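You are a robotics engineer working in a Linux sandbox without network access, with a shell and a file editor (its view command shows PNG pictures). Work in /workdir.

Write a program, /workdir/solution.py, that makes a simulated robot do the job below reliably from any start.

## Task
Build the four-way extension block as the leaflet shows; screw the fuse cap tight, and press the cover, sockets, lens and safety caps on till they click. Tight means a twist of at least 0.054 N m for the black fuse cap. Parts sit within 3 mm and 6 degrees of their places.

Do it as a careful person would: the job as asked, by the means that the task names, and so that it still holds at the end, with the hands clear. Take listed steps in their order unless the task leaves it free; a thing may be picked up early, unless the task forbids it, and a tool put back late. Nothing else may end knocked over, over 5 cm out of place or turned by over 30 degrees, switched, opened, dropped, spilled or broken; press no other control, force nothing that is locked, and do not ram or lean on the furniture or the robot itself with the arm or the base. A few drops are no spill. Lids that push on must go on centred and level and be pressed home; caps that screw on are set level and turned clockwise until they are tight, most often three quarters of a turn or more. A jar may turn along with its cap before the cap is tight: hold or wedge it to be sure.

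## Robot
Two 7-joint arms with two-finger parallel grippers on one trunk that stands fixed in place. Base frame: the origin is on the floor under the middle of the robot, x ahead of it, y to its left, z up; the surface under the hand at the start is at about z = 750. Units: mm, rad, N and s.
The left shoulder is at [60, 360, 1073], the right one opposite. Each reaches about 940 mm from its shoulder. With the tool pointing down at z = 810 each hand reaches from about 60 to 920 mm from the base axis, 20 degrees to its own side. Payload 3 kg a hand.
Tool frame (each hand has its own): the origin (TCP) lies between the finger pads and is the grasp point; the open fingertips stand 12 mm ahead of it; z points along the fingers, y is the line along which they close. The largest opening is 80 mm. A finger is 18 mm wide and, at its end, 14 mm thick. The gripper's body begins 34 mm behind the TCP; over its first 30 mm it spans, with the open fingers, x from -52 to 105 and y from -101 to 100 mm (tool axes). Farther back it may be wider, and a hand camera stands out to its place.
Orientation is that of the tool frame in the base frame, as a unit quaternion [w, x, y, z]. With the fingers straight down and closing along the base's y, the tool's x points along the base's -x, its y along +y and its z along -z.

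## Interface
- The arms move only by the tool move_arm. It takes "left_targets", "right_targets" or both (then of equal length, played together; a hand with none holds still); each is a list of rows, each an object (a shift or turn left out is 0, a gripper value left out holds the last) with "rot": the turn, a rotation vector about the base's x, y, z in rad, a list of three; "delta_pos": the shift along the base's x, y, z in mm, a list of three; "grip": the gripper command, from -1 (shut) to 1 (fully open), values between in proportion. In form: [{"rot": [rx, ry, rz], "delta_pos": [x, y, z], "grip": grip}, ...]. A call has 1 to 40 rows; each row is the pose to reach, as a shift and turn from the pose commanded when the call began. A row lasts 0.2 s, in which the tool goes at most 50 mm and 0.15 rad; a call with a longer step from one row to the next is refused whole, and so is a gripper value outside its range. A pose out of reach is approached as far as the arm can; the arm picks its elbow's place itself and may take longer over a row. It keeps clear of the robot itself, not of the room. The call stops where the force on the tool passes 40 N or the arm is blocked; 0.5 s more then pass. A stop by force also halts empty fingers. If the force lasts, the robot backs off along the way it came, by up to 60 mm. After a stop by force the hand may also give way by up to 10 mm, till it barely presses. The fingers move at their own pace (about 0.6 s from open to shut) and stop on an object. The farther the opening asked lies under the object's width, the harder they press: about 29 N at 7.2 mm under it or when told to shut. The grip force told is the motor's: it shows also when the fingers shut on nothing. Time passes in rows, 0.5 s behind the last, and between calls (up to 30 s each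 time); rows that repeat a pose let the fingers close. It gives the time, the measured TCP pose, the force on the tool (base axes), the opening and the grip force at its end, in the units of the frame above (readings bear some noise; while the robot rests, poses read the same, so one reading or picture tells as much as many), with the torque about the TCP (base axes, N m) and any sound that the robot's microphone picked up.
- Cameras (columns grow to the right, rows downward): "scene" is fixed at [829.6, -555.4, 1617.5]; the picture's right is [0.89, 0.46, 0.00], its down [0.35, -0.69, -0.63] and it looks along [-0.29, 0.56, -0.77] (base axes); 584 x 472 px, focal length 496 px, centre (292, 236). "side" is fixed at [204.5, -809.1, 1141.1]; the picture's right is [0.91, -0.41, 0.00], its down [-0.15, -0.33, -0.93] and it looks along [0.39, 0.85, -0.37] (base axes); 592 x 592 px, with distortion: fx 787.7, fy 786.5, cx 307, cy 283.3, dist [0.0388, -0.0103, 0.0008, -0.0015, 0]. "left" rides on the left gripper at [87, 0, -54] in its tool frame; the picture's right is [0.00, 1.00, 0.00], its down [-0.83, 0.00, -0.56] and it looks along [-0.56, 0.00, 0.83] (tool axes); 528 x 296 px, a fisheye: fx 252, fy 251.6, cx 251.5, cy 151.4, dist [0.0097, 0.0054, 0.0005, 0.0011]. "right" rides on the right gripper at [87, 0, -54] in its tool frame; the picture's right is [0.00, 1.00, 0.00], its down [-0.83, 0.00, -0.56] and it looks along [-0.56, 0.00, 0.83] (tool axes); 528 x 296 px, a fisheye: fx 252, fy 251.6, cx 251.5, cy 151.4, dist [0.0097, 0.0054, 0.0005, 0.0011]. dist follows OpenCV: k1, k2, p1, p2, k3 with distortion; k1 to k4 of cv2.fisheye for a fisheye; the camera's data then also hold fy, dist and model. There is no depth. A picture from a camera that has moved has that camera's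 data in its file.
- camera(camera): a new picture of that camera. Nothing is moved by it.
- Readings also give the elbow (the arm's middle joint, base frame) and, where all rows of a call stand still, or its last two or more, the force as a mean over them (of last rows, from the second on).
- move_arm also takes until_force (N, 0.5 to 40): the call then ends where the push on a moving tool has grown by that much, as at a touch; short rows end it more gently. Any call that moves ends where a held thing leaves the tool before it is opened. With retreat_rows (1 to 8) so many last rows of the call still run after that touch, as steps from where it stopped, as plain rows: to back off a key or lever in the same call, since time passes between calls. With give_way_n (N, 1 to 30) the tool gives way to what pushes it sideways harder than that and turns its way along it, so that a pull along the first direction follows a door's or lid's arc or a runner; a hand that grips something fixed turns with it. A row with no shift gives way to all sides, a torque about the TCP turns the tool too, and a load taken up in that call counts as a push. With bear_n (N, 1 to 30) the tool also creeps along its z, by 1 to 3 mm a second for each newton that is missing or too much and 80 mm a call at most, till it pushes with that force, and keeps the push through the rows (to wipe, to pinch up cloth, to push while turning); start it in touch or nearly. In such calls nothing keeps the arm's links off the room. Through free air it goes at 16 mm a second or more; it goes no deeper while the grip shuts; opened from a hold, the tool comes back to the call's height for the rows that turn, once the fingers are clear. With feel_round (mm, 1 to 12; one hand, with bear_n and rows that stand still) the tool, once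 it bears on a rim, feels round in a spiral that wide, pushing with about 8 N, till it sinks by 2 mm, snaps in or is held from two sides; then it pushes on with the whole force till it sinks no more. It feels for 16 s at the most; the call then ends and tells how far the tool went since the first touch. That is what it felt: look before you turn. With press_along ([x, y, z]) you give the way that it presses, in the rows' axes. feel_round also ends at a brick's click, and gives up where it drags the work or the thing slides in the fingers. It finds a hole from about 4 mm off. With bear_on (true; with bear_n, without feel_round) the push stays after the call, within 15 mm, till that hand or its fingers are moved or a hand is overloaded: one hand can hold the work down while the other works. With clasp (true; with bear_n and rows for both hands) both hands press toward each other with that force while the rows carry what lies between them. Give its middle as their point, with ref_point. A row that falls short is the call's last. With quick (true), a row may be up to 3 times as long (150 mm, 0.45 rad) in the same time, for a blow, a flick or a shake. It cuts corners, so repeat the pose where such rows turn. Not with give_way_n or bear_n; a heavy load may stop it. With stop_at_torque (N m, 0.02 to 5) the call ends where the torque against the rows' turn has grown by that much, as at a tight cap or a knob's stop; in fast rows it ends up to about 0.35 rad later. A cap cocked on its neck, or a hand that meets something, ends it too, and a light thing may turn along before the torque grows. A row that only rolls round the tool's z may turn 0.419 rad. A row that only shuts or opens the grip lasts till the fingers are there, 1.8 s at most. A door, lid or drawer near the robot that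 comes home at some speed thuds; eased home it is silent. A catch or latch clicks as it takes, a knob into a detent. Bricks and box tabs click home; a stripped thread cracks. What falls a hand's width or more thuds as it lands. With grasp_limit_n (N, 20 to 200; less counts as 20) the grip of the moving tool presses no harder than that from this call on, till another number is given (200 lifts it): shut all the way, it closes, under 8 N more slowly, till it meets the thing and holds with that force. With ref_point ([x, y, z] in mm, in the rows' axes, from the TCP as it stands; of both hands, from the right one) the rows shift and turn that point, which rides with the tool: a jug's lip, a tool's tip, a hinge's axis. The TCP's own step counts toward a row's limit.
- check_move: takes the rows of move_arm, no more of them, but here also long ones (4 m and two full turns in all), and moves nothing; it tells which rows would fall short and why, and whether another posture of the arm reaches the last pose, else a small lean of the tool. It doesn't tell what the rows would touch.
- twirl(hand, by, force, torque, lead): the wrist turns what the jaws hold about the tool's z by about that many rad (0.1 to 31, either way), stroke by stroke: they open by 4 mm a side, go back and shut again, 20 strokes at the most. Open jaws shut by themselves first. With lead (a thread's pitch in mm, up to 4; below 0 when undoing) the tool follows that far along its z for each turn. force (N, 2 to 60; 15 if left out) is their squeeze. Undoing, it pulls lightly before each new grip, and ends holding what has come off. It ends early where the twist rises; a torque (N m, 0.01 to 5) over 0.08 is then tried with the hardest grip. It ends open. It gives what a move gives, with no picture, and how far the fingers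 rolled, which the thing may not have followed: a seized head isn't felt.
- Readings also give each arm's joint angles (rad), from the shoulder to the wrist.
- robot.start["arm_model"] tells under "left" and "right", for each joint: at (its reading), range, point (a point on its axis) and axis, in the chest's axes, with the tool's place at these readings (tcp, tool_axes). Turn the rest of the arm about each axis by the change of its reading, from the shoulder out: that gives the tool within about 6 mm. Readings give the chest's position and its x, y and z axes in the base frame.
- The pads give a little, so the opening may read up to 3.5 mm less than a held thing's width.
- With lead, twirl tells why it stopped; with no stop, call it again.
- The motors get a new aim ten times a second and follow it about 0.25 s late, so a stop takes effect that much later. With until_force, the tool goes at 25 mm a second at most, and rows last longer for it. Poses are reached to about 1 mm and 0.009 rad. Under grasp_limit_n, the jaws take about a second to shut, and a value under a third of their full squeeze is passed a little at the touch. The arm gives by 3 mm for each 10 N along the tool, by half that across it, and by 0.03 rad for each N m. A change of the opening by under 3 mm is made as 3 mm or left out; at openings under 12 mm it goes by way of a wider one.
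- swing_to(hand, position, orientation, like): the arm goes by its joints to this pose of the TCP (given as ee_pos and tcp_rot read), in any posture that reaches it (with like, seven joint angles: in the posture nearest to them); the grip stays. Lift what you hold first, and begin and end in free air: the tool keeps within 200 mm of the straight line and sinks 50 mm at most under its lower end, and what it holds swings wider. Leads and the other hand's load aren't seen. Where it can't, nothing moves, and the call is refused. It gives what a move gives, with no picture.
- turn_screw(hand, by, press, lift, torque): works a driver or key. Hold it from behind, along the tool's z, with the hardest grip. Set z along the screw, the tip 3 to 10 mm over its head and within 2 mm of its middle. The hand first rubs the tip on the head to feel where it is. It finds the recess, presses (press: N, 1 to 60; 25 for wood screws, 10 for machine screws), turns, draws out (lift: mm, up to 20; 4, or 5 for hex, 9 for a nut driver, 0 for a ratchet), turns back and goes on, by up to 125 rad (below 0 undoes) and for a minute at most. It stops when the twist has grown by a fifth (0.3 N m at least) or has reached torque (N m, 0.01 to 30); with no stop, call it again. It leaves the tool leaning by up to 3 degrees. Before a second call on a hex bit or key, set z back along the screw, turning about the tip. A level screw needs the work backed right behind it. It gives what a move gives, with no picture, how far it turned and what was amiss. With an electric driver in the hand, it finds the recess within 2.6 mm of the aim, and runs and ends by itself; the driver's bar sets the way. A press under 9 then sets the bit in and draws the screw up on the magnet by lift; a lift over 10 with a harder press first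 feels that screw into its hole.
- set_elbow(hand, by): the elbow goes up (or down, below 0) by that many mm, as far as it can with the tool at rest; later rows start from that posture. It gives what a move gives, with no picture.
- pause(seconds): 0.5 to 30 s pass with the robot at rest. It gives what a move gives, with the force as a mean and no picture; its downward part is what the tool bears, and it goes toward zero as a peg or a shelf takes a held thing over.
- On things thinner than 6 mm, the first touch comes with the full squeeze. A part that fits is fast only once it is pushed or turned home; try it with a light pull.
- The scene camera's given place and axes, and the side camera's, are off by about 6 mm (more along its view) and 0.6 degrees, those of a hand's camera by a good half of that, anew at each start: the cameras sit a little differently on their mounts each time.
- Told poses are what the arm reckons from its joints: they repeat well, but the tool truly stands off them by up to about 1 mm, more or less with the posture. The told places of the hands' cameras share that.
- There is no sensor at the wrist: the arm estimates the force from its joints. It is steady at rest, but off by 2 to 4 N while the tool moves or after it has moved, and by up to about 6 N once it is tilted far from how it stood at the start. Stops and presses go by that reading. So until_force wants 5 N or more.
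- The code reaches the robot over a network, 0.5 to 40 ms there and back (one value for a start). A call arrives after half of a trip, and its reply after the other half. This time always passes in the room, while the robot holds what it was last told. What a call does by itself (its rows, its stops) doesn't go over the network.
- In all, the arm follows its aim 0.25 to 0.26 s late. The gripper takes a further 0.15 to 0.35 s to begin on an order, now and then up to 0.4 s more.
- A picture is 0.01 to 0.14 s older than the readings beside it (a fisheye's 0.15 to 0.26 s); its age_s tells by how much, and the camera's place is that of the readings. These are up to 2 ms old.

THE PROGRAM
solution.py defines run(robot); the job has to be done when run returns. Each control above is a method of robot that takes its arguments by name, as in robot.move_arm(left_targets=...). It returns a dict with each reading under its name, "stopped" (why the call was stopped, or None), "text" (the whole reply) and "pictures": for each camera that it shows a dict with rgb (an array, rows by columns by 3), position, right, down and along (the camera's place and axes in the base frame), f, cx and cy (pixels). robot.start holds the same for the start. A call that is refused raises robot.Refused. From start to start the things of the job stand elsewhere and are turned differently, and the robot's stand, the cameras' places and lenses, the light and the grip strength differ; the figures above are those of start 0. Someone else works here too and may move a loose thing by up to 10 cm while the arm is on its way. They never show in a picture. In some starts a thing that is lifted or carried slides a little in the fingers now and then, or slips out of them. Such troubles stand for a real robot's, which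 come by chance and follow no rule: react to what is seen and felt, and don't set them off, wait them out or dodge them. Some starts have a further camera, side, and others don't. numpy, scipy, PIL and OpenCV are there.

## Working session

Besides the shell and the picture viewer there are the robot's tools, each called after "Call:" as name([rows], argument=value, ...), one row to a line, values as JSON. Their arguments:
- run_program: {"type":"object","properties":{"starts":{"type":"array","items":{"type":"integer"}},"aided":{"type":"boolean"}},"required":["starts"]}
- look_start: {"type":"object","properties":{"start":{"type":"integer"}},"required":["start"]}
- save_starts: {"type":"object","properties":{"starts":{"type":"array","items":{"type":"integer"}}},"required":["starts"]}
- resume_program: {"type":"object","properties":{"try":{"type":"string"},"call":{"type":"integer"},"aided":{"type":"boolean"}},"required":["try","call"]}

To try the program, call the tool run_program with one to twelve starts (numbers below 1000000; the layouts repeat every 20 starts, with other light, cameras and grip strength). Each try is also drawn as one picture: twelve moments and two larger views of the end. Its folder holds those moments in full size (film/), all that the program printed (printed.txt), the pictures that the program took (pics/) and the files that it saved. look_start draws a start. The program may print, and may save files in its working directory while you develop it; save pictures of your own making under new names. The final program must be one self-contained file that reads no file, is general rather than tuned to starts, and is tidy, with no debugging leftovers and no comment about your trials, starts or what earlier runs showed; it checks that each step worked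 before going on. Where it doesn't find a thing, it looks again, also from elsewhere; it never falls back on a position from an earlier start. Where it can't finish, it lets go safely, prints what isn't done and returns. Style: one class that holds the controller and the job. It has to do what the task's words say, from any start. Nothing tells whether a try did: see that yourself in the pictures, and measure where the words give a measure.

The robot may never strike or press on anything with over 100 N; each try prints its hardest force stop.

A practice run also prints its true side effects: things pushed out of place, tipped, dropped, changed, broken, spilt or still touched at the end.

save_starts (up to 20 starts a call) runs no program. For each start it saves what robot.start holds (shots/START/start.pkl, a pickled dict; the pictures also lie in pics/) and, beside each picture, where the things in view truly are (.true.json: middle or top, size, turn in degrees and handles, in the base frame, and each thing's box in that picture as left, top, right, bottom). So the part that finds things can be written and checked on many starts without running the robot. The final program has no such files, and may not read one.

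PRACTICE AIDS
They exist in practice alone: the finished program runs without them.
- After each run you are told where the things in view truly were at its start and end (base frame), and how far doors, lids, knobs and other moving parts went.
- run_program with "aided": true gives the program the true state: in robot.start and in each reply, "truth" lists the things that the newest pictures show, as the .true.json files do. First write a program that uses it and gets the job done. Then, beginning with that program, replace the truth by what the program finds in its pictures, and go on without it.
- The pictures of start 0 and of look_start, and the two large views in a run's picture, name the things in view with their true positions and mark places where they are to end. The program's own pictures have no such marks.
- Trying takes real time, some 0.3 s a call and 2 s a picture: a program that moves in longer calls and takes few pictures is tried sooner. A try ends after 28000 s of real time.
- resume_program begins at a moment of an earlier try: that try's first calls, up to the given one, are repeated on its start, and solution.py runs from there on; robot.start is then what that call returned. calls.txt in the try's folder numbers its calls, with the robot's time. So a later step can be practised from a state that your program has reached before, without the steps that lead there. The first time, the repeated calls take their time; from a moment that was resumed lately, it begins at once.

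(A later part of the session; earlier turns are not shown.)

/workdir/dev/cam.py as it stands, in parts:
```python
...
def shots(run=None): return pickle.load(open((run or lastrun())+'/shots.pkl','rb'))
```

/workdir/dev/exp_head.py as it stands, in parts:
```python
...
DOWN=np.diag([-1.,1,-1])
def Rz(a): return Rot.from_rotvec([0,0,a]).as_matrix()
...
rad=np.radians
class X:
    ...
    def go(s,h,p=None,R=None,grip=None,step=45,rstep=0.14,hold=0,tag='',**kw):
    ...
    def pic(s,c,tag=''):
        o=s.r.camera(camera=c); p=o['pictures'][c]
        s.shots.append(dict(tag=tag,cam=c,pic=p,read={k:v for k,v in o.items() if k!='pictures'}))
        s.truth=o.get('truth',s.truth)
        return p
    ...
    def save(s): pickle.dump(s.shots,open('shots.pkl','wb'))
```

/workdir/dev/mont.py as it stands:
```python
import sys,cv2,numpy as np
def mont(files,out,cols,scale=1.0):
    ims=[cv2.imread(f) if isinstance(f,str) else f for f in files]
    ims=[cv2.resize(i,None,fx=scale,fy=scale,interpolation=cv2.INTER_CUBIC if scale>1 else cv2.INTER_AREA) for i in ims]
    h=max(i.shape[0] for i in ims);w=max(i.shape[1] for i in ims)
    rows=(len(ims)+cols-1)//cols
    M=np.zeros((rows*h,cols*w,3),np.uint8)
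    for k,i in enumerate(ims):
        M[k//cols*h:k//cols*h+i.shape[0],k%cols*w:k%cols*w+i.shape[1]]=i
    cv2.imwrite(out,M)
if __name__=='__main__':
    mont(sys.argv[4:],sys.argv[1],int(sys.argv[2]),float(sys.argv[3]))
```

```bash
cd /workdir; R=$(ls -d runs/* | tail -1); sed -E 's/ T \[[^]]*\]//; s/None \[\]//; s/ +/ /g' $R/printed.txt > tmp/p.txt; head -48 tmp/p.txt | cut -c1-330
```

```text
 right t 1.6 cmd [ 450. -350. 1000.] pos [449.8, -350.0, 1000.0] F [-0.4, 1.7, -0.8] op 80.0 0.0 
 left t 4.0 cmd [500. 100. 800.] pos [500.4, 100.6, 799.9] F [-1.9, 0.9, 1.4] op 0.0 26.4 
touch left t 8.9 cmd [500. 100. 768.] pos [500.0, 100.5, 774.0] F [-1.3, 0.0, -0.8] op 0.0 26.3 stopped in row 22 (left hand): the force on the tool changed by as much as was asked; the commanded pose now lies on the row's line, as far along as the tool got ["stopped in row 22 (left hand): the force on the tool changed by as muc
deeper left t 9.6 cmd [500. 100.5 773. ] pos [500.1, 100.5, 774.0] F [-1.8, 0.6, 1.6] op 0.0 26.8 
deeper left t 10.3 cmd [500. 100.5 772. ] pos [500.1, 100.5, 774.0] F [-2.7, 1.2, 4.2] op 0.0 25.9 
deeper left t 11.1 cmd [500. 100.5 771. ] pos [500.1, 100.5, 774.0] F [-3.3, 1.9, 6.6] op 0.0 26.7 
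deeper left t 11.8 cmd [500. 100.5 770. ] pos [500.1, 100.5, 774.0] F [-4.8, 2.5, 9.2] op 0.0 26.2 
 left t 13.5 cmd [500. 100.5 850. ] pos [500.2, 99.6, 849.5] F [-1.1, 0.7, 0.6] op 0.0 26.1 
inlet above left t 15.6 cmd [695. 340. 837.] pos [695.0, 339.4, 836.4] F [-0.5, 1.1, -1.5] op 34.0 0.0 
inlet down left t 16.9 cmd [695. 340. 787.] pos [695.5, 339.1, 786.4] F [-0.4, 0.7, 1.7] op 34.0 0.0 
 err [-0.5 0.9 0.6] [ 0. -6. -2.]
settle left t 17.6 cmd [694.5 340.9 787.6] pos [694.4, 339.8, 787.6] F [-0.1, 0.6, 0.1] op 34.0 0.1 
 err [ 0.6 0.2 -0.6] [ 2. 6. -2.]
settle left t 18.3 cmd [695.1 341.1 787. ] pos [695.5, 340.5, 786.6] F [-1.8, 0.9, 1.5] op 34.0 0.0 
 err [-0.5 -0.5 0.4] [-6. 4. 6.]
settle left t 19.0 cmd [694.6 340.6 787.4] pos [694.5, 340.1, 786.7] F [-0.7, 0.6, 1.3] op 34.0 0.1 
inlet shut left t 20.2 cmd [694.6 340.6 787.4] pos [694.5, 340.1, 786.6] F [-0.5, 0.8, 1.1] op 19.2 33.7 
inlet lift left t 21.3 cmd [694.6 340.6 847.4] pos [694.5, 340.0, 846.7] F [-2.0, 1.7, 2.0] op 19.2 33.7 
inlet carry left t 22.9 cmd [580. 152.5 835. ] pos [580.6, 152.5, 834.4] F [-1.0, 1.2, 0.6] op 19.2 33.9 
inlet over left t 23.8 cmd [580. 152.5 806. ] pos [580.3, 151.8, 806.0] F [-0.7, -0.2, 3.1] op 19.2 34.4 
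 err [-0.3 0.7 0. ] [-2. 0. 4.]
settle left t 24.5 cmd [579.7 153.2 806. ] pos [580.2, 151.8, 805.9] F [-0.3, 0.2, 2.5] op 19.2 34.4 
 err [-0.2 0.7 0.1] [-2. -2. -6.]
settle left t 25.3 cmd [579.5 153.9 806.1] pos [579.3, 152.4, 805.7] F [-2.4, -0.7, 0.0] op 19.2 33.8 
 err [0.7 0.1 0.3] [6. 4. 4.]
settle left t 26.0 cmd [580.2 154. 806.4] pos [580.7, 153.0, 805.5] F [-1.6, 1.6, 1.3] op 19.2 33.5 
inlet in left t 27.6 cmd [580.2 154. 786.4] pos [580.9, 153.0, 802.3] F [-1.1, 1.3, 1.3] op 19.2 33.5 stopped in row 5 (left hand): the force on the tool changed by as much as was asked; the commanded pose now lies on the row's line, as far along as the tool got ["stopped in row 5 (left hand): the force on the tool changed by as
inlet open left t 28.8 cmd [580.9 153. 802.3] pos [580.8, 153.2, 802.0] F [-2.0, 0.2, -0.4] op 28.1 0.1 
inlet up left t 29.9 cmd [580.9 153. 847.3] pos [580.8, 153.5, 846.6] F [-0.6, 0.7, 0.7] op 28.1 0.1 
switch above left t 31.8 cmd [735. 427. 843.] pos [734.8, 426.9, 843.4] F [-0.8, 0.5, 0.3] op 40.1 0.2 
switch down left t 33.0 cmd [735. 427. 793.] pos [734.8, 427.1, 793.0] F [-1.6, -0.4, 0.2] op 40.1 0.1 
 err [ 0.2 -0.1 0. ] [ 0. 0. -3.]
settle left t 33.7 cmd [735.2 426.9 793. ] pos [734.6, 427.0, 792.7] F [-1.0, -0.1, -0.2] op 40.1 0.0 
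 err [0.4 0. 0.3] [-2. -0.2 5.1]
settle left t 34.4 cmd [735.6 426.9 793.3] pos [734.6, 427.0, 792.7] F [-0.4, 1.1, -0.5] op 40.1 0.0 
 err [0.4 0. 0.3] [-2. -0.2 -3. ]
settle left t 35.1 cmd [736. 426.9 793.6] pos [735.4, 427.9, 793.7] F [-1.3, 0.0, 0.2] op 40.1 0.0 
switch shut left t 36.3 cmd [736. 426.9 793.6] pos [735.6, 427.7, 793.7] F [-1.0, 0.7, 1.9] op 25.1 33.8 
switch lift left t 37.5 cmd [736. 426.9 853.6] pos [734.8, 426.9, 853.3] F [-1.9, 0.3, -0.5] op 25.1 33.5 
switch carry left t 40.6 cmd [580. 120. 841.] pos [579.4, 120.1, 840.8] F [-0.6, 1.8, 0.3] op 25.1 33.5 
switch over left t 41.5 cmd [580. 120. 812.] pos [580.0, 120.1, 811.3] F [-1.3, -0.2, -0.3] op 25.1 34.4 
 err [ 0. -0.1 0.7] [-4.2 1.4 1.4]
settle left t 42.4 cmd [580. 119.9 812.7] pos [579.9, 119.9, 812.1] F [-1.7, -0.2, 1.0] op 25.1 34.4 
 err [ 0.1 0.1 -0.1] [ 2.8 -5.7 2.8]
settle left t 43.1 cmd [580.1 120. 812.6] pos [580.0, 120.3, 812.2] F [-0.9, 0.7, -1.3] op 25.1 34.0 
 err [ 0. -0.3 -0.2] [-4.2 1.4 -7.1]
settle left t 43.9 cmd [580.1 119.7 812.4] pos [579.4, 119.8, 812.4] F [-1.1, 1.3, 1.1] op 25.1 33.2 
switch in left t 46.6 cmd [580.1 119.7 792.4] pos [580.0, 119.5, 796.9] F [-2.0, 0.8, 2.9] op 25.1 34.4 stopped in row 10 (left hand): the force on the tool changed by as much as was asked; the commanded pose now lies on the row's line, as far along as the tool got ["stopped in row 10 (left hand): the force on the tool changed b
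```

```bash
cd /workdir; python3 - <<'E'
import re
for l in open('runs/005_start2/printed.txt').read().split('\n')[48:]:
    if re.search(r' (in|press|up|shut) (left|right)|twirl',l) or 'sound' in l or 'stopped' in l:
        l=re.sub(r"'stops so far[^']*',? ?","",l)
        l=l.replace("the force on the tool changed by as much as was asked; the commanded pose now lies on the row's line, as far along as the tool got","UF")
        l=re.sub(r'["\']stopped in row.*?["\'](?=[,\]])','',l);l=re.sub(r' T \[[^]]*\]','',l);l=re.sub(r' (left|right) t ',' ',l);l=re.sub(r'stopped in row \d+ \(\w+ hand\): ','',l).replace('None','').replace('[]','')
        print(re.sub(' +',' ',l))
E
tail -3 runs/005_start2/calls.txt; cd dev;  python3 -c "
from cam import *
from mont import mont
S={s['tag']:s['pic'] for s in shots()}
c=lambda t:S[t]['rgb'][::-1,::-1,::-1]
mont([c(t) for t in 'inlet_over switch_over brown_over brown_done cover_over cover_done fuse_over fcap_over fcap_done lens_over sock-78_over cap-78_over'.split()],'../tmp/m.png',3,1.2)
"
```

```text
switch up 49.2 cmd [580. 119.5 841.9] pos [580.0, 120.3, 841.6] F [-1.8, 1.2, 0.6] op 34.0 0.1 
brown shut 56.6 cmd [524.9 355.1 792.9] pos [524.7, 355.4, 791.8] F [-1.7, 0.9, 1.3] op 15.0 34.3 
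brown in 67.4 cmd [565.8 -4. 787.1] pos [565.0, -3.5, 790.5] F [-0.3, 1.7, 0.3] op 15.2 34.0 UF 
brown up 70.0 cmd [565. -3.5 835.5] pos [565.3, -3.1, 835.4] F [-0.1, 1.3, -0.5] op 24.1 0.0 
green shut 76.4 cmd [575.2 304.5 792.4] pos [575.1, 304.6, 791.9] F [-2.0, 0.9, -0.2] op 15.0 33.6 
green in 85.3 cmd [580. -53.7 787.5] pos [580.2, -53.0, 792.7] F [-2.1, 1.1, 1.4] op 15.2 33.6 UF 
green up 87.6 cmd [580.2 -53. 837.7] pos [580.1, -53.2, 837.8] F [-2.5, 1.9, 1.1] op 24.1 0.0 
blue shut 94.0 cmd [624.8 255.2 792.7] pos [624.9, 254.6, 792.6] F [-0.5, 0.4, -0.5] op 15.0 33.8 
blue in 102.9 cmd [ 594.7 -102.5 787.4] pos [595.1, -103.0, 789.4] F [-2.8, 1.7, 5.3] op 15.0 34.0 
blue up 105.2 cmd [ 594.7 -102.5 832.4] pos [594.7, -102.6, 832.6] F [-2.9, 0.2, 1.5] op 24.1 0.0 
cover shut 113.1 cmd [6.895e+02 2.000e-01 7.780e+02] pos [689.7, -0.1, 777.4] F [-4.9, 0.9, 1.7] op 57.6 33.7 
cover in 123.5 cmd [ 5.803e+02 -1.000e-01 7.915e+02] pos [580.5, -0.8, 798.6] F [-1.7, -0.3, 1.7] op 57.6 34.2 UF 
cover press 125.8 cmd [580.5 -0.8 798.6] pos [580.6, -1.4, 797.7] F [-8.1, 5.0, 25.3] op 57.6 34.3 
cover up 129.0 cmd [580.6 -1.4 842.7] pos [579.9, -0.4, 831.0] F [-1.1, 1.1, -0.9] op 65.5 0.1 
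fuse shut 136.4 cmd [695.4 219.6 809.8] pos [694.7, 220.4, 798.7] F [-0.7, 0.4, 0.8] op 4.9 33.4 
fuse in 143.7 cmd [580.3 62.5 817.8] pos [580.0, 63.9, 829.9] F [-1.7, 0.6, 0.8] op 4.9 33.4 UF 
fuse up 145.9 cmd [580. 63.9 874.9] pos [580.1, 63.9, 874.6] F [-2.5, 0.0, 1.7] op 16.0 0.0 
fcap shut 154.9 cmd [ 700.2 -220. 777.4] pos [700.1, -220.1, 777.9] F [-1.0, 1.0, -2.1] op 20.1 33.9 
fcap in 163.3 cmd [579.9 64. 806.4] pos [579.7, 64.4, 815.4] F [-1.3, 2.0, -0.6] op 20.1 34.1 UF 
twirl 188.6 cmd [579.7 64.4 815.4] pos [579.9, 64.5, 815.2] F [-1.4, 0.1, 0.3] op 32.3 0.0 the twist at the wrist rose to the torque asked for ['fingers rolled: 2.985', 'strokes: 4', 'stopped: the twist at the wrist rose to the torque asked for']
lens shut 200.0 cmd [ 700.3 -274.8 788.3] pos [700.2, -274.8, 787.9] F [-1.6, 0.7, 0.5] op 11.6 34.0 
lens in 208.3 cmd [580. 91.4 805.2] pos [580.5, 91.3, 814.4] F [-1.5, 2.9, 1.8] op 11.6 34.3 UF 
lens press 210.6 cmd [580.5 91.3 814.4] pos [580.8, 93.0, 811.5] F [-5.1, -0.4, 17.1] op 11.6 33.7 ['heard: snap']
lens up 213.7 cmd [580.8 93. 856.5] pos [579.6, 91.1, 846.0] F [-1.3, 1.7, -1.1] op 21.7 0.0 
sock22 shut 220.8 cmd [ 536. -227.8 791.8] pos [535.3, -229.2, 781.6] F [0.2, 1.1, -1.8] op 47.7 33.9 
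sock22 in 230.0 cmd [581. 23.3 813.8] pos [580.4, 21.6, 815.3] F [-1.9, 1.5, 0.9] op 47.7 34.3 UF 
sock22 press 232.4 cmd [580.4 21.6 815.3] pos [581.7, 22.7, 813.4] F [-5.3, -2.9, 20.3] op 47.7 34.4 
sock22 up 235.2 cmd [581.7 22.7 858.4] pos [580.0, 22.0, 847.5] F [-1.5, 0.7, -0.2] op 55.7 0.0 
sock-78 shut 241.7 cmd [ 618.5 -228.5 792.4] pos [616.8, -229.9, 781.6] F [-1.6, 1.5, -0.1] op 47.7 34.4 
sock-78 in 249.1 cmd [581.4 -76.6 815. ] pos [579.6, -77.6, 812.8] F [-1.2, 0.9, -0.2] op 47.7 33.9 UF 
sock-78 press 251.4 cmd [579.6 -77.6 812.8] pos [580.5, -77.5, 807.2] F [-7.7, -2.5, 20.3] op 47.7 34.0 ['heard: snap']
sock-78 up 254.6 cmd [580.5 -77.5 852.2] pos [579.2, -77.5, 841.7] F [0.6, 1.2, -1.8] op 55.7 0.0 
sock-128 shut 261.1 cmd [ 617.8 -304.7 792.6] pos [617.5, -304.9, 782.1] F [-0.4, 2.6, -1.7] op 47.7 33.9 
sock-128 in 268.6 cmd [ 580.8 -127.7 814.5] pos [580.2, -126.9, 810.4] F [-1.2, 1.2, 2.8] op 47.7 33.9 UF 
sock-128 press 271.0 cmd [ 580.2 -126.9 810.4] pos [580.9, -126.6, 809.2] F [-7.0, -3.5, 21.4] op 47.7 34.2 
sock-128 up 274.6 cmd [ 580.9 -126.6 854.2] pos [580.5, -128.2, 845.7] F [-0.7, 0.2, 0.7] op 55.7 0.0 
cap-78 down 278.8 cmd [ 535. -380. 791.] pos [534.6, -381.1, 790.0] F [-1.9, 0.2, 2.1] op 24.5 0.0 the force on the tool passed its limit at 40 N (the readings are from after the stop); the commanded pose is now the measured one 
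cap-78 shut 282.2 cmd [ 534.7 -380. 791.1] pos [534.9, -380.4, 791.1] F [-1.1, -0.4, 0.3] op 11.2 33.9 
cap-78 in 290.8 cmd [579.5 -77.5 814.6] pos [580.1, -77.5, 820.4] F [0.0, 0.0, 2.9] op 11.0 33.9 UF 
cap-78 press 293.1 cmd [580.1 -77.5 820.4] pos [579.8, -77.4, 818.5] F [-6.9, -2.1, 20.3] op 11.0 34.2 ['heard: snap', ]
cap-78 up 296.3 cmd [579.8 -77.4 863.5] pos [579.3, -77.9, 854.4] F [-0.7, 0.8, 0.6] op 19.2 0.0 
cap-128 down 299.6 cmd [ 617. -380. 791.] pos [616.5, -380.7, 790.2] F [-0.8, 1.0, 1.3] op 25.1 0.2 the force on the tool passed its limit at 40 N (the readings are from after the stop); the commanded pose is now the measured one 
cap-128 shut 302.9 cmd [ 617.1 -380.2 791. ] pos [617.6, -380.7, 791.0] F [-2.1, 1.3, -0.2] op 11.0 34.2 
cap-128 in 311.2 cmd [ 580. -128. 814.9] pos [581.0, -128.1, 821.8] F [-0.6, 1.0, 1.3] op 11.0 33.4 UF 
cap-128 press 313.6 cmd [ 581. -128.1 821.8] pos [582.1, -127.3, 819.7] F [-3.0, 1.1, 22.9] op 11.2 33.9 
cap-128 up 316.6 cmd [ 582.1 -127.3 864.7] pos [579.7, -128.7, 853.9] F [0.7, 1.5, -0.9] op 19.2 0.1 
326 316.6 s camera
327 318.2 s move_arm
328 318.2 s camera
```

View /workdir/tmp/m.png

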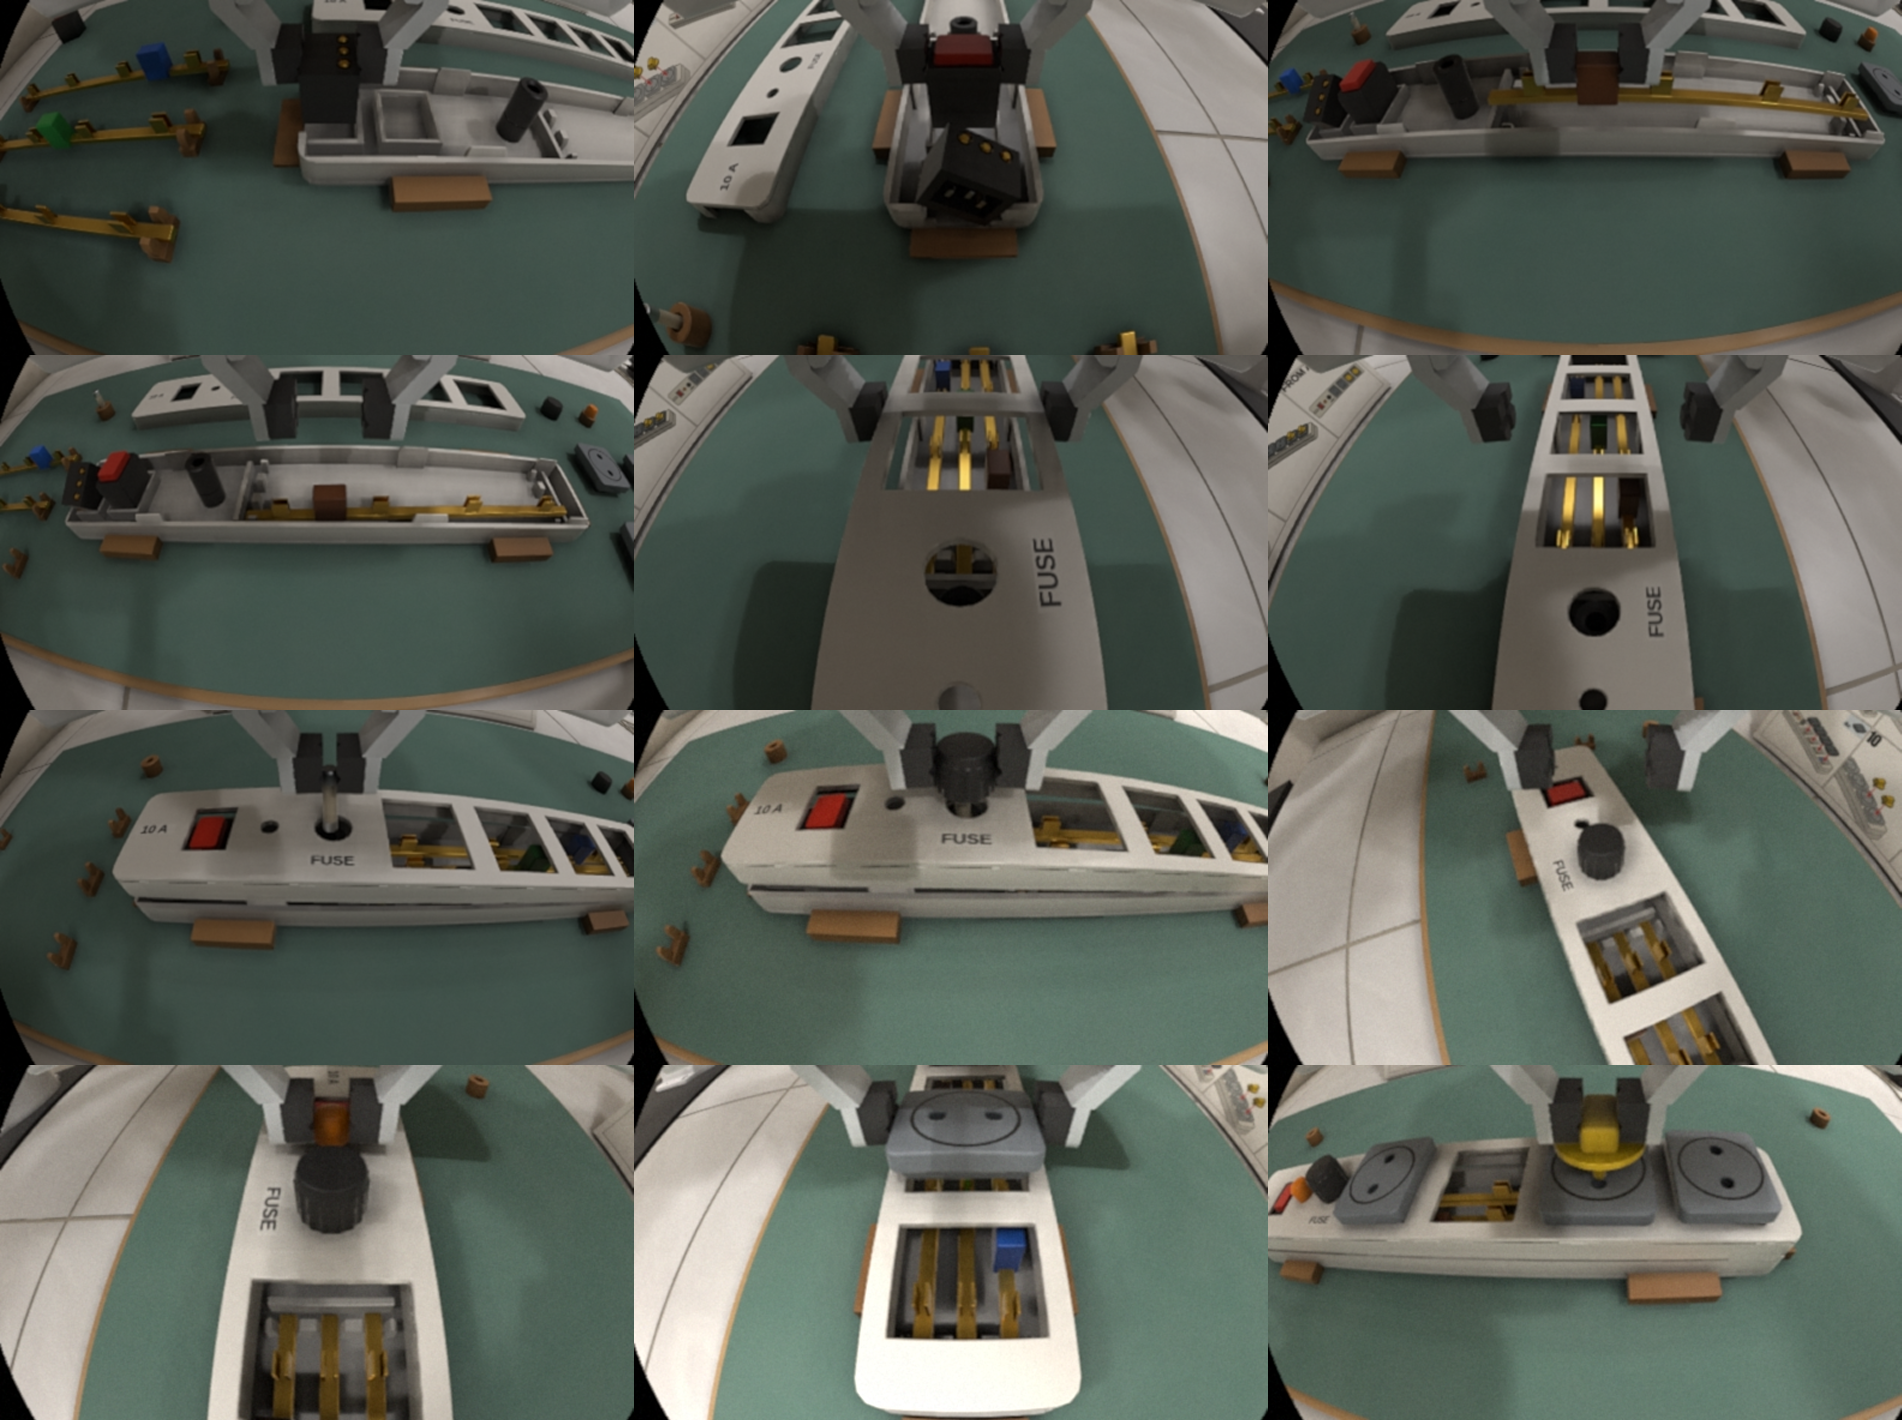

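```bash
cd /workdir
cat > dev/e3.py <<'E'
def run(robot):
    x=X(robot)
    T=list(robot.start['truth'])
    c=[t for t in T if 'block cover' in t['name']][0]['centre'];B=np.array([c[0]-110,c[1],762.])
    def reach(h,p):
        S=np.array([60,360 if h=='left' else -360]);d=p[:2]-S;n=np.linalg.norm(d)
        if n>785: p[:2]=S+d*785/n
        return p
    x.go('right',[420,-400,1030])
    for h,s in (('left',1),('right',-1)):
        for k,(dx,dy) in enumerate(((-30,330),(-130,250))):
            x.go(h,reach(h,B+[dx,s*dy,240]),DOWN,hold=1);x.pic(h,f'{h}_ov{k}')
        for k,(yaw,z) in enumerate(((60,80),(0,150),(-90,80),(-170,110))):
            x.go(h,reach(h,B+[0,s*105,z]),Rz(rad(s*yaw))@DOWN,hold=1);x.pic(h,f'{h}_cal{k}')
        x.go(h,R=DOWN,rstep=.4)
        for k,t in enumerate(T):
            if 'size' not in t or 'base' in t['name'] or 'leaf' in t['name']: continue
            if (t['centre'][1]>=B[1])!=(s>0): continue
            x.go(h,reach(h,np.array([t['centre'][0]+15,t['centre'][1],762+80])),DOWN);x.pic(h,f"{t['name']}#{k}")
        x.go(h,[420,s*400,1030])
    x.shots.append(dict(tag='truth',pic=None,T=T,B=B,start=robot.start))
    x.save()
    print('\n'*2500)
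E
cat dev/exp_head.py dev/e3.py > solution.py
```

```text
(no output)
```

Call:
run_program(starts=[20,23,24,25,28,31], aided=true)

```text
start 20: the program ran to its end; ended at 58 s after 59 calls; force stops 0; side effects: none; picture: runs/006_start20/film.png
truly, at the start (base frame, mm): black mains inlet middle [744.0, 474.0, 773.0], turned 57.0 degrees; brown contact rail middle [525.0, 355.0, 778.0], turned -90.0 degrees; green contact rail middle [575.0, 355.0, 778.0], turned -90.0 degrees; blue contact rail middle [625.0, 355.0, 778.0], turned -90.0 degrees; red push switch middle [695.0, 325.0, 779.0], turned -90.0 degrees; cartridge fuse middle [695.0, 270.0, 778.0], turned -90.0 degrees; white extension block cover middle [690.0, 50.0, 769.0], turned -90.0 degrees; black fuse cap middle [700.0, -170.0, 770.0], turned -90.0 degrees; orange pilot lens middle [700.0, -225.0, 777.0], turned -90.0 degrees; grey socket insert middle [535.0, -180.0, 769.0], turned -90.0 degrees; grey socket insert middle [448.0, -369.0, 763.0], turned 45.0 degrees; grey socket insert middle [617.0, -180.0, 769.0], turned -90.0 degrees; grey socket insert middle [617.0, -255.0, 769.0], turned -90.0 degrees; yellow safety cap middle [444.0, -280.0, 762.0], turned -159.0 degrees; yellow safety cap middle [617.0, -330.0, 776.0], turned -90.0 degrees; white extension block base middle [580.0, 50.0, 778.0], turned -90.0 degrees
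truly, at the end (base frame, mm): black mains inlet middle [744.0, 474.0, 773.0], turned 57.0 degrees; brown contact rail middle [525.0, 355.0, 778.0], turned -90.0 degrees; green contact rail middle [575.0, 355.0, 778.0], turned -90.0 degrees; blue contact rail middle [625.0, 355.0, 778.0], turned -90.0 degrees; red push switch middle [695.0, 325.0, 779.0], turned -90.0 degrees; cartridge fuse middle [695.0, 270.0, 778.0], turned -90.0 degrees; white extension block cover middle [690.0, 50.0, 769.0], turned -90.0 degrees; black fuse cap middle [700.0, -170.0, 770.0], turned -90.0 degrees; orange pilot lens middle [700.0, -225.0, 777.0], turned -90.0 degrees; grey socket insert middle [535.0, -180.0, 769.0], turned -90.0 degrees; grey socket insert middle [448.0, -369.0, 763.0], turned 45.0 degrees; grey socket insert middle [617.0, -180.0, 769.0], turned -90.0 degrees; grey socket insert middle [617.0, -255.0, 769.0], turned -90.0 degrees; yellow safety cap middle [444.0, -280.0, 762.0], turned -159.0 degrees; yellow safety cap middle [617.0, -330.0, 776.0], turned -90.0 degrees

start 23: the program ran to its end; ended at 63 s after 59 calls; force stops 0; side effects: none; picture: runs/006_start23/film.png
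truly, at the start (base frame, mm): black mains inlet middle [853.0, 429.0, 773.0], turned 9.0 degrees; brown contact rail middle [675.0, 305.0, 778.0], turned -90.0 degrees; green contact rail middle [725.0, 305.0, 778.0], turned -90.0 degrees; blue contact rail middle [775.0, 305.0, 778.0], turned -90.0 degrees; red push switch middle [782.0, 431.0, 779.0], turned -20.0 degrees; cartridge fuse middle [845.0, 220.0, 778.0], turned -90.0 degrees; white extension block cover middle [840.0, 0.0, 769.0], turned -90.0 degrees; black fuse cap middle [850.0, -220.0, 770.0], turned -90.0 degrees; orange pilot lens middle [850.0, -275.0, 777.0], turned -90.0 degrees; grey socket insert middle [583.0, -298.0, 757.0], turned -117.0 degrees; grey socket insert middle [685.0, -305.0, 769.0], turned -90.0 degrees; grey socket insert middle [767.0, -230.0, 769.0], turned -90.0 degrees; grey socket insert middle [767.0, -305.0, 769.0], turned -90.0 degrees; yellow safety cap middle [588.0, -176.0, 762.0], turned 18.0 degrees; yellow safety cap middle [767.0, -380.0, 776.0], turned -90.0 degrees; white extension block base middle [730.0, 0.0, 778.0], turned -90.0 degrees
truly, at the end (base frame, mm): black mains inlet middle [853.0, 429.0, 773.0], turned 9.0 degrees; brown contact rail middle [675.0, 305.0, 778.0], turned -90.0 degrees; green contact rail middle [725.0, 305.0, 778.0], turned -90.0 degrees; blue contact rail middle [775.0, 305.0, 778.0], turned -90.0 degrees; red push switch middle [782.0, 431.0, 779.0], turned -20.0 degrees; cartridge fuse middle [845.0, 220.0, 778.0], turned -90.0 degrees; white extension block cover middle [840.0, 0.0, 769.0], turned -90.0 degrees; black fuse cap middle [850.0, -220.0, 770.0], turned -90.0 degrees; orange pilot lens middle [850.0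, -275.0, 777.0], turned -90.0 degrees; grey socket insert middle [583.0, -298.0, 757.0], turned -117.0 degrees; grey socket insert middle [685.0, -305.0, 769.0], turned -90.0 degrees; grey socket insert middle [767.0, -230.0, 769.0], turned -90.0 degrees; grey socket insert middle [767.0, -305.0, 769.0], turned -90.0 degrees; yellow safety cap middle [588.0, -176.0, 762.0], turned 18.0 degrees; yellow safety cap middle [767.0, -380.0, 776.0], turned -90.0 degrees
truly, parts that move: top left built-in cupboard drawer slides from 0 (shut) to 353 (open) mm: 0 at the start, 0 to 0 on the way, 0 at the end

start 24: the program ran to its end; ended at 60 s after 59 calls; force stops 0; side effects: none; picture: runs/006_start24/film.png
truly, at the start (base frame, mm): black mains inlet middle [754.0, 469.0, 773.0], turned -111.0 degrees; brown contact rail middle [525.0, 355.0, 778.0], turned -90.0 degrees; green contact rail middle [575.0, 355.0, 778.0], turned -90.0 degrees; blue contact rail middle [625.0, 355.0, 778.0], turned -90.0 degrees; red push switch middle [670.0, 490.0, 779.0], turned 92.0 degrees; cartridge fuse middle [695.0, 270.0, 778.0], turned -90.0 degrees; white extension block cover middle [690.0, 50.0, 769.0], turned -90.0 degrees; black fuse cap middle [700.0, -170.0, 770.0], turned -90.0 degrees; orange pilot lens middle [700.0, -225.0, 777.0], turned -90.0 degrees; grey socket insert middle [449.0, -205.0, 762.0], turned -15.0 degrees; grey socket insert middle [436.0, -308.0, 757.0], turned -150.0 degrees; grey socket insert middle [617.0, -180.0, 769.0], turned -90.0 degrees; grey socket insert middle [617.0, -255.0, 769.0], turned -90.0 degrees; yellow safety cap middle [535.0, -330.0, 776.0], turned -90.0 degrees; yellow safety cap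 middle [617.0, -330.0, 776.0], turned -90.0 degrees; white extension block base middle [580.0, 50.0, 778.0], turned -90.0 degrees
truly, at the end (base frame, mm): black mains inlet middle [754.0, 469.0, 773.0], turned -111.0 degrees; brown contact rail middle [525.0, 355.0, 778.0], turned -90.0 degrees; green contact rail middle [575.0, 355.0, 778.0], turned -90.0 degrees; blue contact rail middle [625.0, 355.0, 778.0], turned -90.0 degrees; red push switch middle [670.0, 490.0, 779.0], turned 92.0 degrees; cartridge fuse middle [695.0, 270.0, 778.0], turned -90.0 degrees; white extension block cover middle [690.0, 50.0, 769.0], turned -90.0 degrees; black fuse cap middle [700.0, -170.0, 770.0], turned -90.0 degrees; orange pilot lens middle [700.0, -225.0, 777.0], turned -90.0 degrees; grey socket insert middle [449.0, -205.0, 762.0], turned -15.0 degrees; grey socket insert middle [436.0, -308.0, 757.0], turned -150.0 degrees; grey socket insert middle [617.0, -180.0, 769.0], turned -90.0 degrees; grey socket insert middle [617.0, -255.0, 769.0], turned -90.0 degrees; yellow safety cap middle [535.0, -330.0, 776.0], turned -90.0 degrees; yellow safety cap middle [617.0, -330.0, 776.0], turned -90.0 degrees

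start 25: the program ran to its end; ended at 61 s after 59 calls; force stops 0; side effects: none; picture: runs/006_start25/film.png
truly, at the start (base frame, mm): black mains inlet middle [588.0, 420.0, 773.0], turned 128.0 degrees; brown contact rail middle [525.0, 305.0, 778.0], turned -90.0 degrees; green contact rail middle [458.0, 56.0, 760.0], turned 95.0 degrees; blue contact rail middle [625.0, 305.0, 778.0], turned -90.0 degrees; red push switch middle [695.0, 275.0, 779.0], turned -90.0 degrees; cartridge fuse middle [695.0, 220.0, 778.0], turned -90.0 degrees; white extension block cover middle [690.0, 0.0, 769.0], turned -90.0 degrees; black fuse cap middle [700.0, -220.0, 770.0], turned -90.0 degrees; orange pilot lens middle [700.0, -275.0, 777.0], turned -90.0 degrees; grey socket insert middle [535.0, -230.0, 769.0], turned -90.0 degrees; grey socket insert middle [446.0, -285.0, 759.0], turned -81.0 degrees; grey socket insert middle [617.0, -230.0, 769.0], turned -90.0 degrees; grey socket insert middle [617.0, -305.0, 769.0], turned -90.0 degrees; yellow safety cap middle [443.0, -338.0, 762.0], turned -95.0 degrees; yellow safety cap middle [617.0, -380.0, 776.0], turned -90.0 degrees; white extension block base middle [580.0, 0.0, 778.0], turned -90.0 degrees
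truly, at the end (base frame, mm): black mains inlet middle [588.0, 420.0, 773.0], turned 128.0 degrees; brown contact rail middle [525.0, 305.0, 778.0], turned -90.0 degrees; green contact rail middle [458.0, 56.0, 760.0], turned 95.0 degrees; blue contact rail middle [625.0, 305.0, 778.0], turned -90.0 degrees; red push switch middle [695.0, 275.0, 779.0], turned -90.0 degrees; cartridge fuse middle [695.0, 220.0, 778.0], turned -90.0 degrees; white extension block cover middle [690.0, 0.0, 769.0], turned -90.0 degrees; black fuse cap middle [700.0, -220.0, 770.0], turned -90.0 degrees; orange pilot lens middle [700.0, -275.0, 777.0], turned -90.0 degrees; grey socket insert middle [535.0, -230.0, 769.0], turned -90.0 degrees; grey socket insert middle [446.0, -285.0, 759.0], turned -81.0 degrees; grey socket insert middle [617.0, -230.0, 769.0], turned -90.0 degrees; grey socket insert middle [617.0, -305.0, 769.0], turned -90.0 degrees; yellow safety cap middle [443.0, -338.0, 762.0], turned -95.0 degrees; yellow safety cap middle [617.0, -380.0, 776.0], turned -90.0 degrees
truly, parts that move: top left built-in cupboard drawer slides from 0 (shut) to 353 (open) mm: 0 at the start, 0 to 0 on the way, 0 at the end

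start 28: the program ran to its end; ended at 65 s after 59 calls; force stops 0; side effects: none; picture: runs/006_start28/film.png
truly, at the start (base frame, mm): black mains inlet middle [836.0, 585.0, 773.0], turned -138.0 degrees; brown contact rail middle [675.0, 455.0, 778.0], turned -90.0 degrees; green contact rail middle [725.0, 455.0, 778.0], turned -90.0 degrees; blue contact rail middle [775.0, 455.0, 778.0], turned -90.0 degrees; red push switch middle [845.0, 425.0, 779.0], turned -90.0 degrees; cartridge fuse middle [845.0, 370.0, 778.0], turned -90.0 degrees; white extension block cover middle [840.0, 150.0, 769.0], turned -90.0 degrees; black fuse cap middle [850.0, -70.0, 770.0], turned -90.0 degrees; orange pilot lens middle [850.0, -125.0, 777.0], turned -90.0 degrees; grey socket insert middle [596.0, -8.0, 759.0], turned -101.0 degrees; grey socket insert middle [685.0, -155.0, 769.0], turned -90.0 degrees; grey socket insert middle [767.0, -80.0, 769.0], turned -90.0 degrees; grey socket insert middle [767.0, -155.0, 769.0], turned -90.0 degrees; yellow safety cap middle [584.0, -230.0, 762.0], turned -152.0 degrees; yellow safety cap middle [767.0, -230.0, 776.0], turned -90.0 degrees; white extension block base middle [730.0, 150.0, 778.0], turned -90.0 degrees
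truly, at the end (base frame, mm): black mains inlet middle [836.0, 585.0, 773.0], turned -138.0 degrees; brown contact rail middle [675.0, 455.0, 778.0], turned -90.0 degrees; green contact rail middle [725.0, 455.0, 778.0], turned -90.0 degrees; blue contact rail middle [775.0, 455.0, 778.0], turned -90.0 degrees; red push switch middle [845.0, 425.0, 779.0], turned -90.0 degrees; cartridge fuse middle [845.0, 370.0, 778.0], turned -90.0 degrees; white extension block cover middle [840.0, 150.0, 769.0], turned -90.0 degrees; black fuse cap middle [850.0, -70.0, 770.0], turned -90.0 degrees; orange pilot lens middle [850.0, -125.0, 777.0], turned -90.0 degrees; grey socket insert middle [596.0, -8.0, 759.0], turned -101.0 degrees; grey socket insert middle [685.0, -155.0, 769.0], turned -90.0 degrees; grey socket insert middle [767.0, -80.0, 769.0], turned -90.0 degrees; grey socket insert middle [767.0, -155.0, 769.0], turned -90.0 degrees; yellow safety cap middle [584.0, -230.0, 762.0], turned -152.0 degrees; yellow safety cap middle [767.0, -230.0, 776.0], turned -90.0 degrees
truly, parts that move: top left built-in cupboard drawer slides from 0 (shut) to 353 (open) mm: 0 at the start, 0 to 0 on the way, 0 at the end

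start 31: the program ran to its end; ended at 62 s after 59 calls; force stops 0; side effects: none; picture: runs/006_start31/film.png
truly, at the start (base frame, mm): black mains inlet middle [617.0, 540.0, 773.0], turned -88.0 degrees; brown contact rail middle [525.0, 405.0, 778.0], turned -90.0 degrees; green contact rail middle [575.0, 405.0, 778.0], turned -90.0 degrees; blue contact rail middle [625.0, 405.0, 778.0], turned -90.0 degrees; red push switch middle [714.0, 519.0, 779.0], turned -138.0 degrees; cartridge fuse middle [695.0, 320.0, 778.0], turned -90.0 degrees; white extension block cover middle [690.0, 100.0, 769.0], turned -90.0 degrees; black fuse cap middle [700.0, -120.0, 770.0], turned -90.0 degrees; orange pilot lens middle [700.0, -175.0, 777.0], turned -90.0 degrees; grey socket insert middle [443.0, -43.0, 759.0], turned -131.0 degrees; grey socket insert middle [443.0, -121.0, 759.0], turned 134.0 degrees; grey socket insert middle [617.0, -130.0, 769.0], turned -90.0 degrees; grey socket insert middle [617.0, -205.0, 769.0], turned -90.0 degrees; yellow safety cap middle [454.0, -188.0, 762.0], turned -47.0 degrees; yellow safety cap middle [617.0, -280.0, 776.0], turned -90.0 degrees; white extension block base middle [580.0, 100.0, 778.0], turned -90.0 degrees
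truly, at the end (base frame, mm): black mains inlet middle [617.0, 540.0, 773.0], turned -88.0 degrees; brown contact rail middle [525.0, 405.0, 778.0], turned -90.0 degrees; green contact rail middle [575.0, 405.0, 778.0], turned -90.0 degrees; blue contact rail middle [625.0, 405.0, 778.0], turned -90.0 degrees; red push switch middle [714.0, 519.0, 779.0], turned -138.0 degrees; cartridge fuse middle [695.0, 320.0, 778.0], turned -90.0 degrees; white extension block cover middle [690.0, 100.0, 769.0], turned -90.0 degrees; black fuse cap middle [700.0, -120.0, 770.0], turned -90.0 degrees; orange pilot lens middle [700.0, -175.0, 777.0], turned -90.0 degrees; grey socket insert middle [443.0, -43.0, 759.0], turned -131.0 degrees; grey socket insert middle [443.0, -121.0, 759.0], turned 134.0 degrees; grey socket insert middle [617.0, -130.0, 769.0], turned -90.0 degrees; grey socket insert middle [617.0, -205.0, 769.0], turned -90.0 degrees; yellow safety cap middle [454.0, -188.0, 762.0], turned -47.0 degrees; yellow safety cap middle [617.0, -280.0, 776.0], turned -90.0 degrees; white extension block base middle [580.0, 100.0, 778.0], turned -90.0 degrees
```

```bash
cd /workdir; ls runs; du -sh runs; df -h . | tail -1
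```

```text
002_start0
003_start0
004_start0
005_start2
006_start20
006_start23
006_start24
006_start25
006_start28
006_start31
309M	runs
/dev/vda        252G  1.8G   80G   3% /
```

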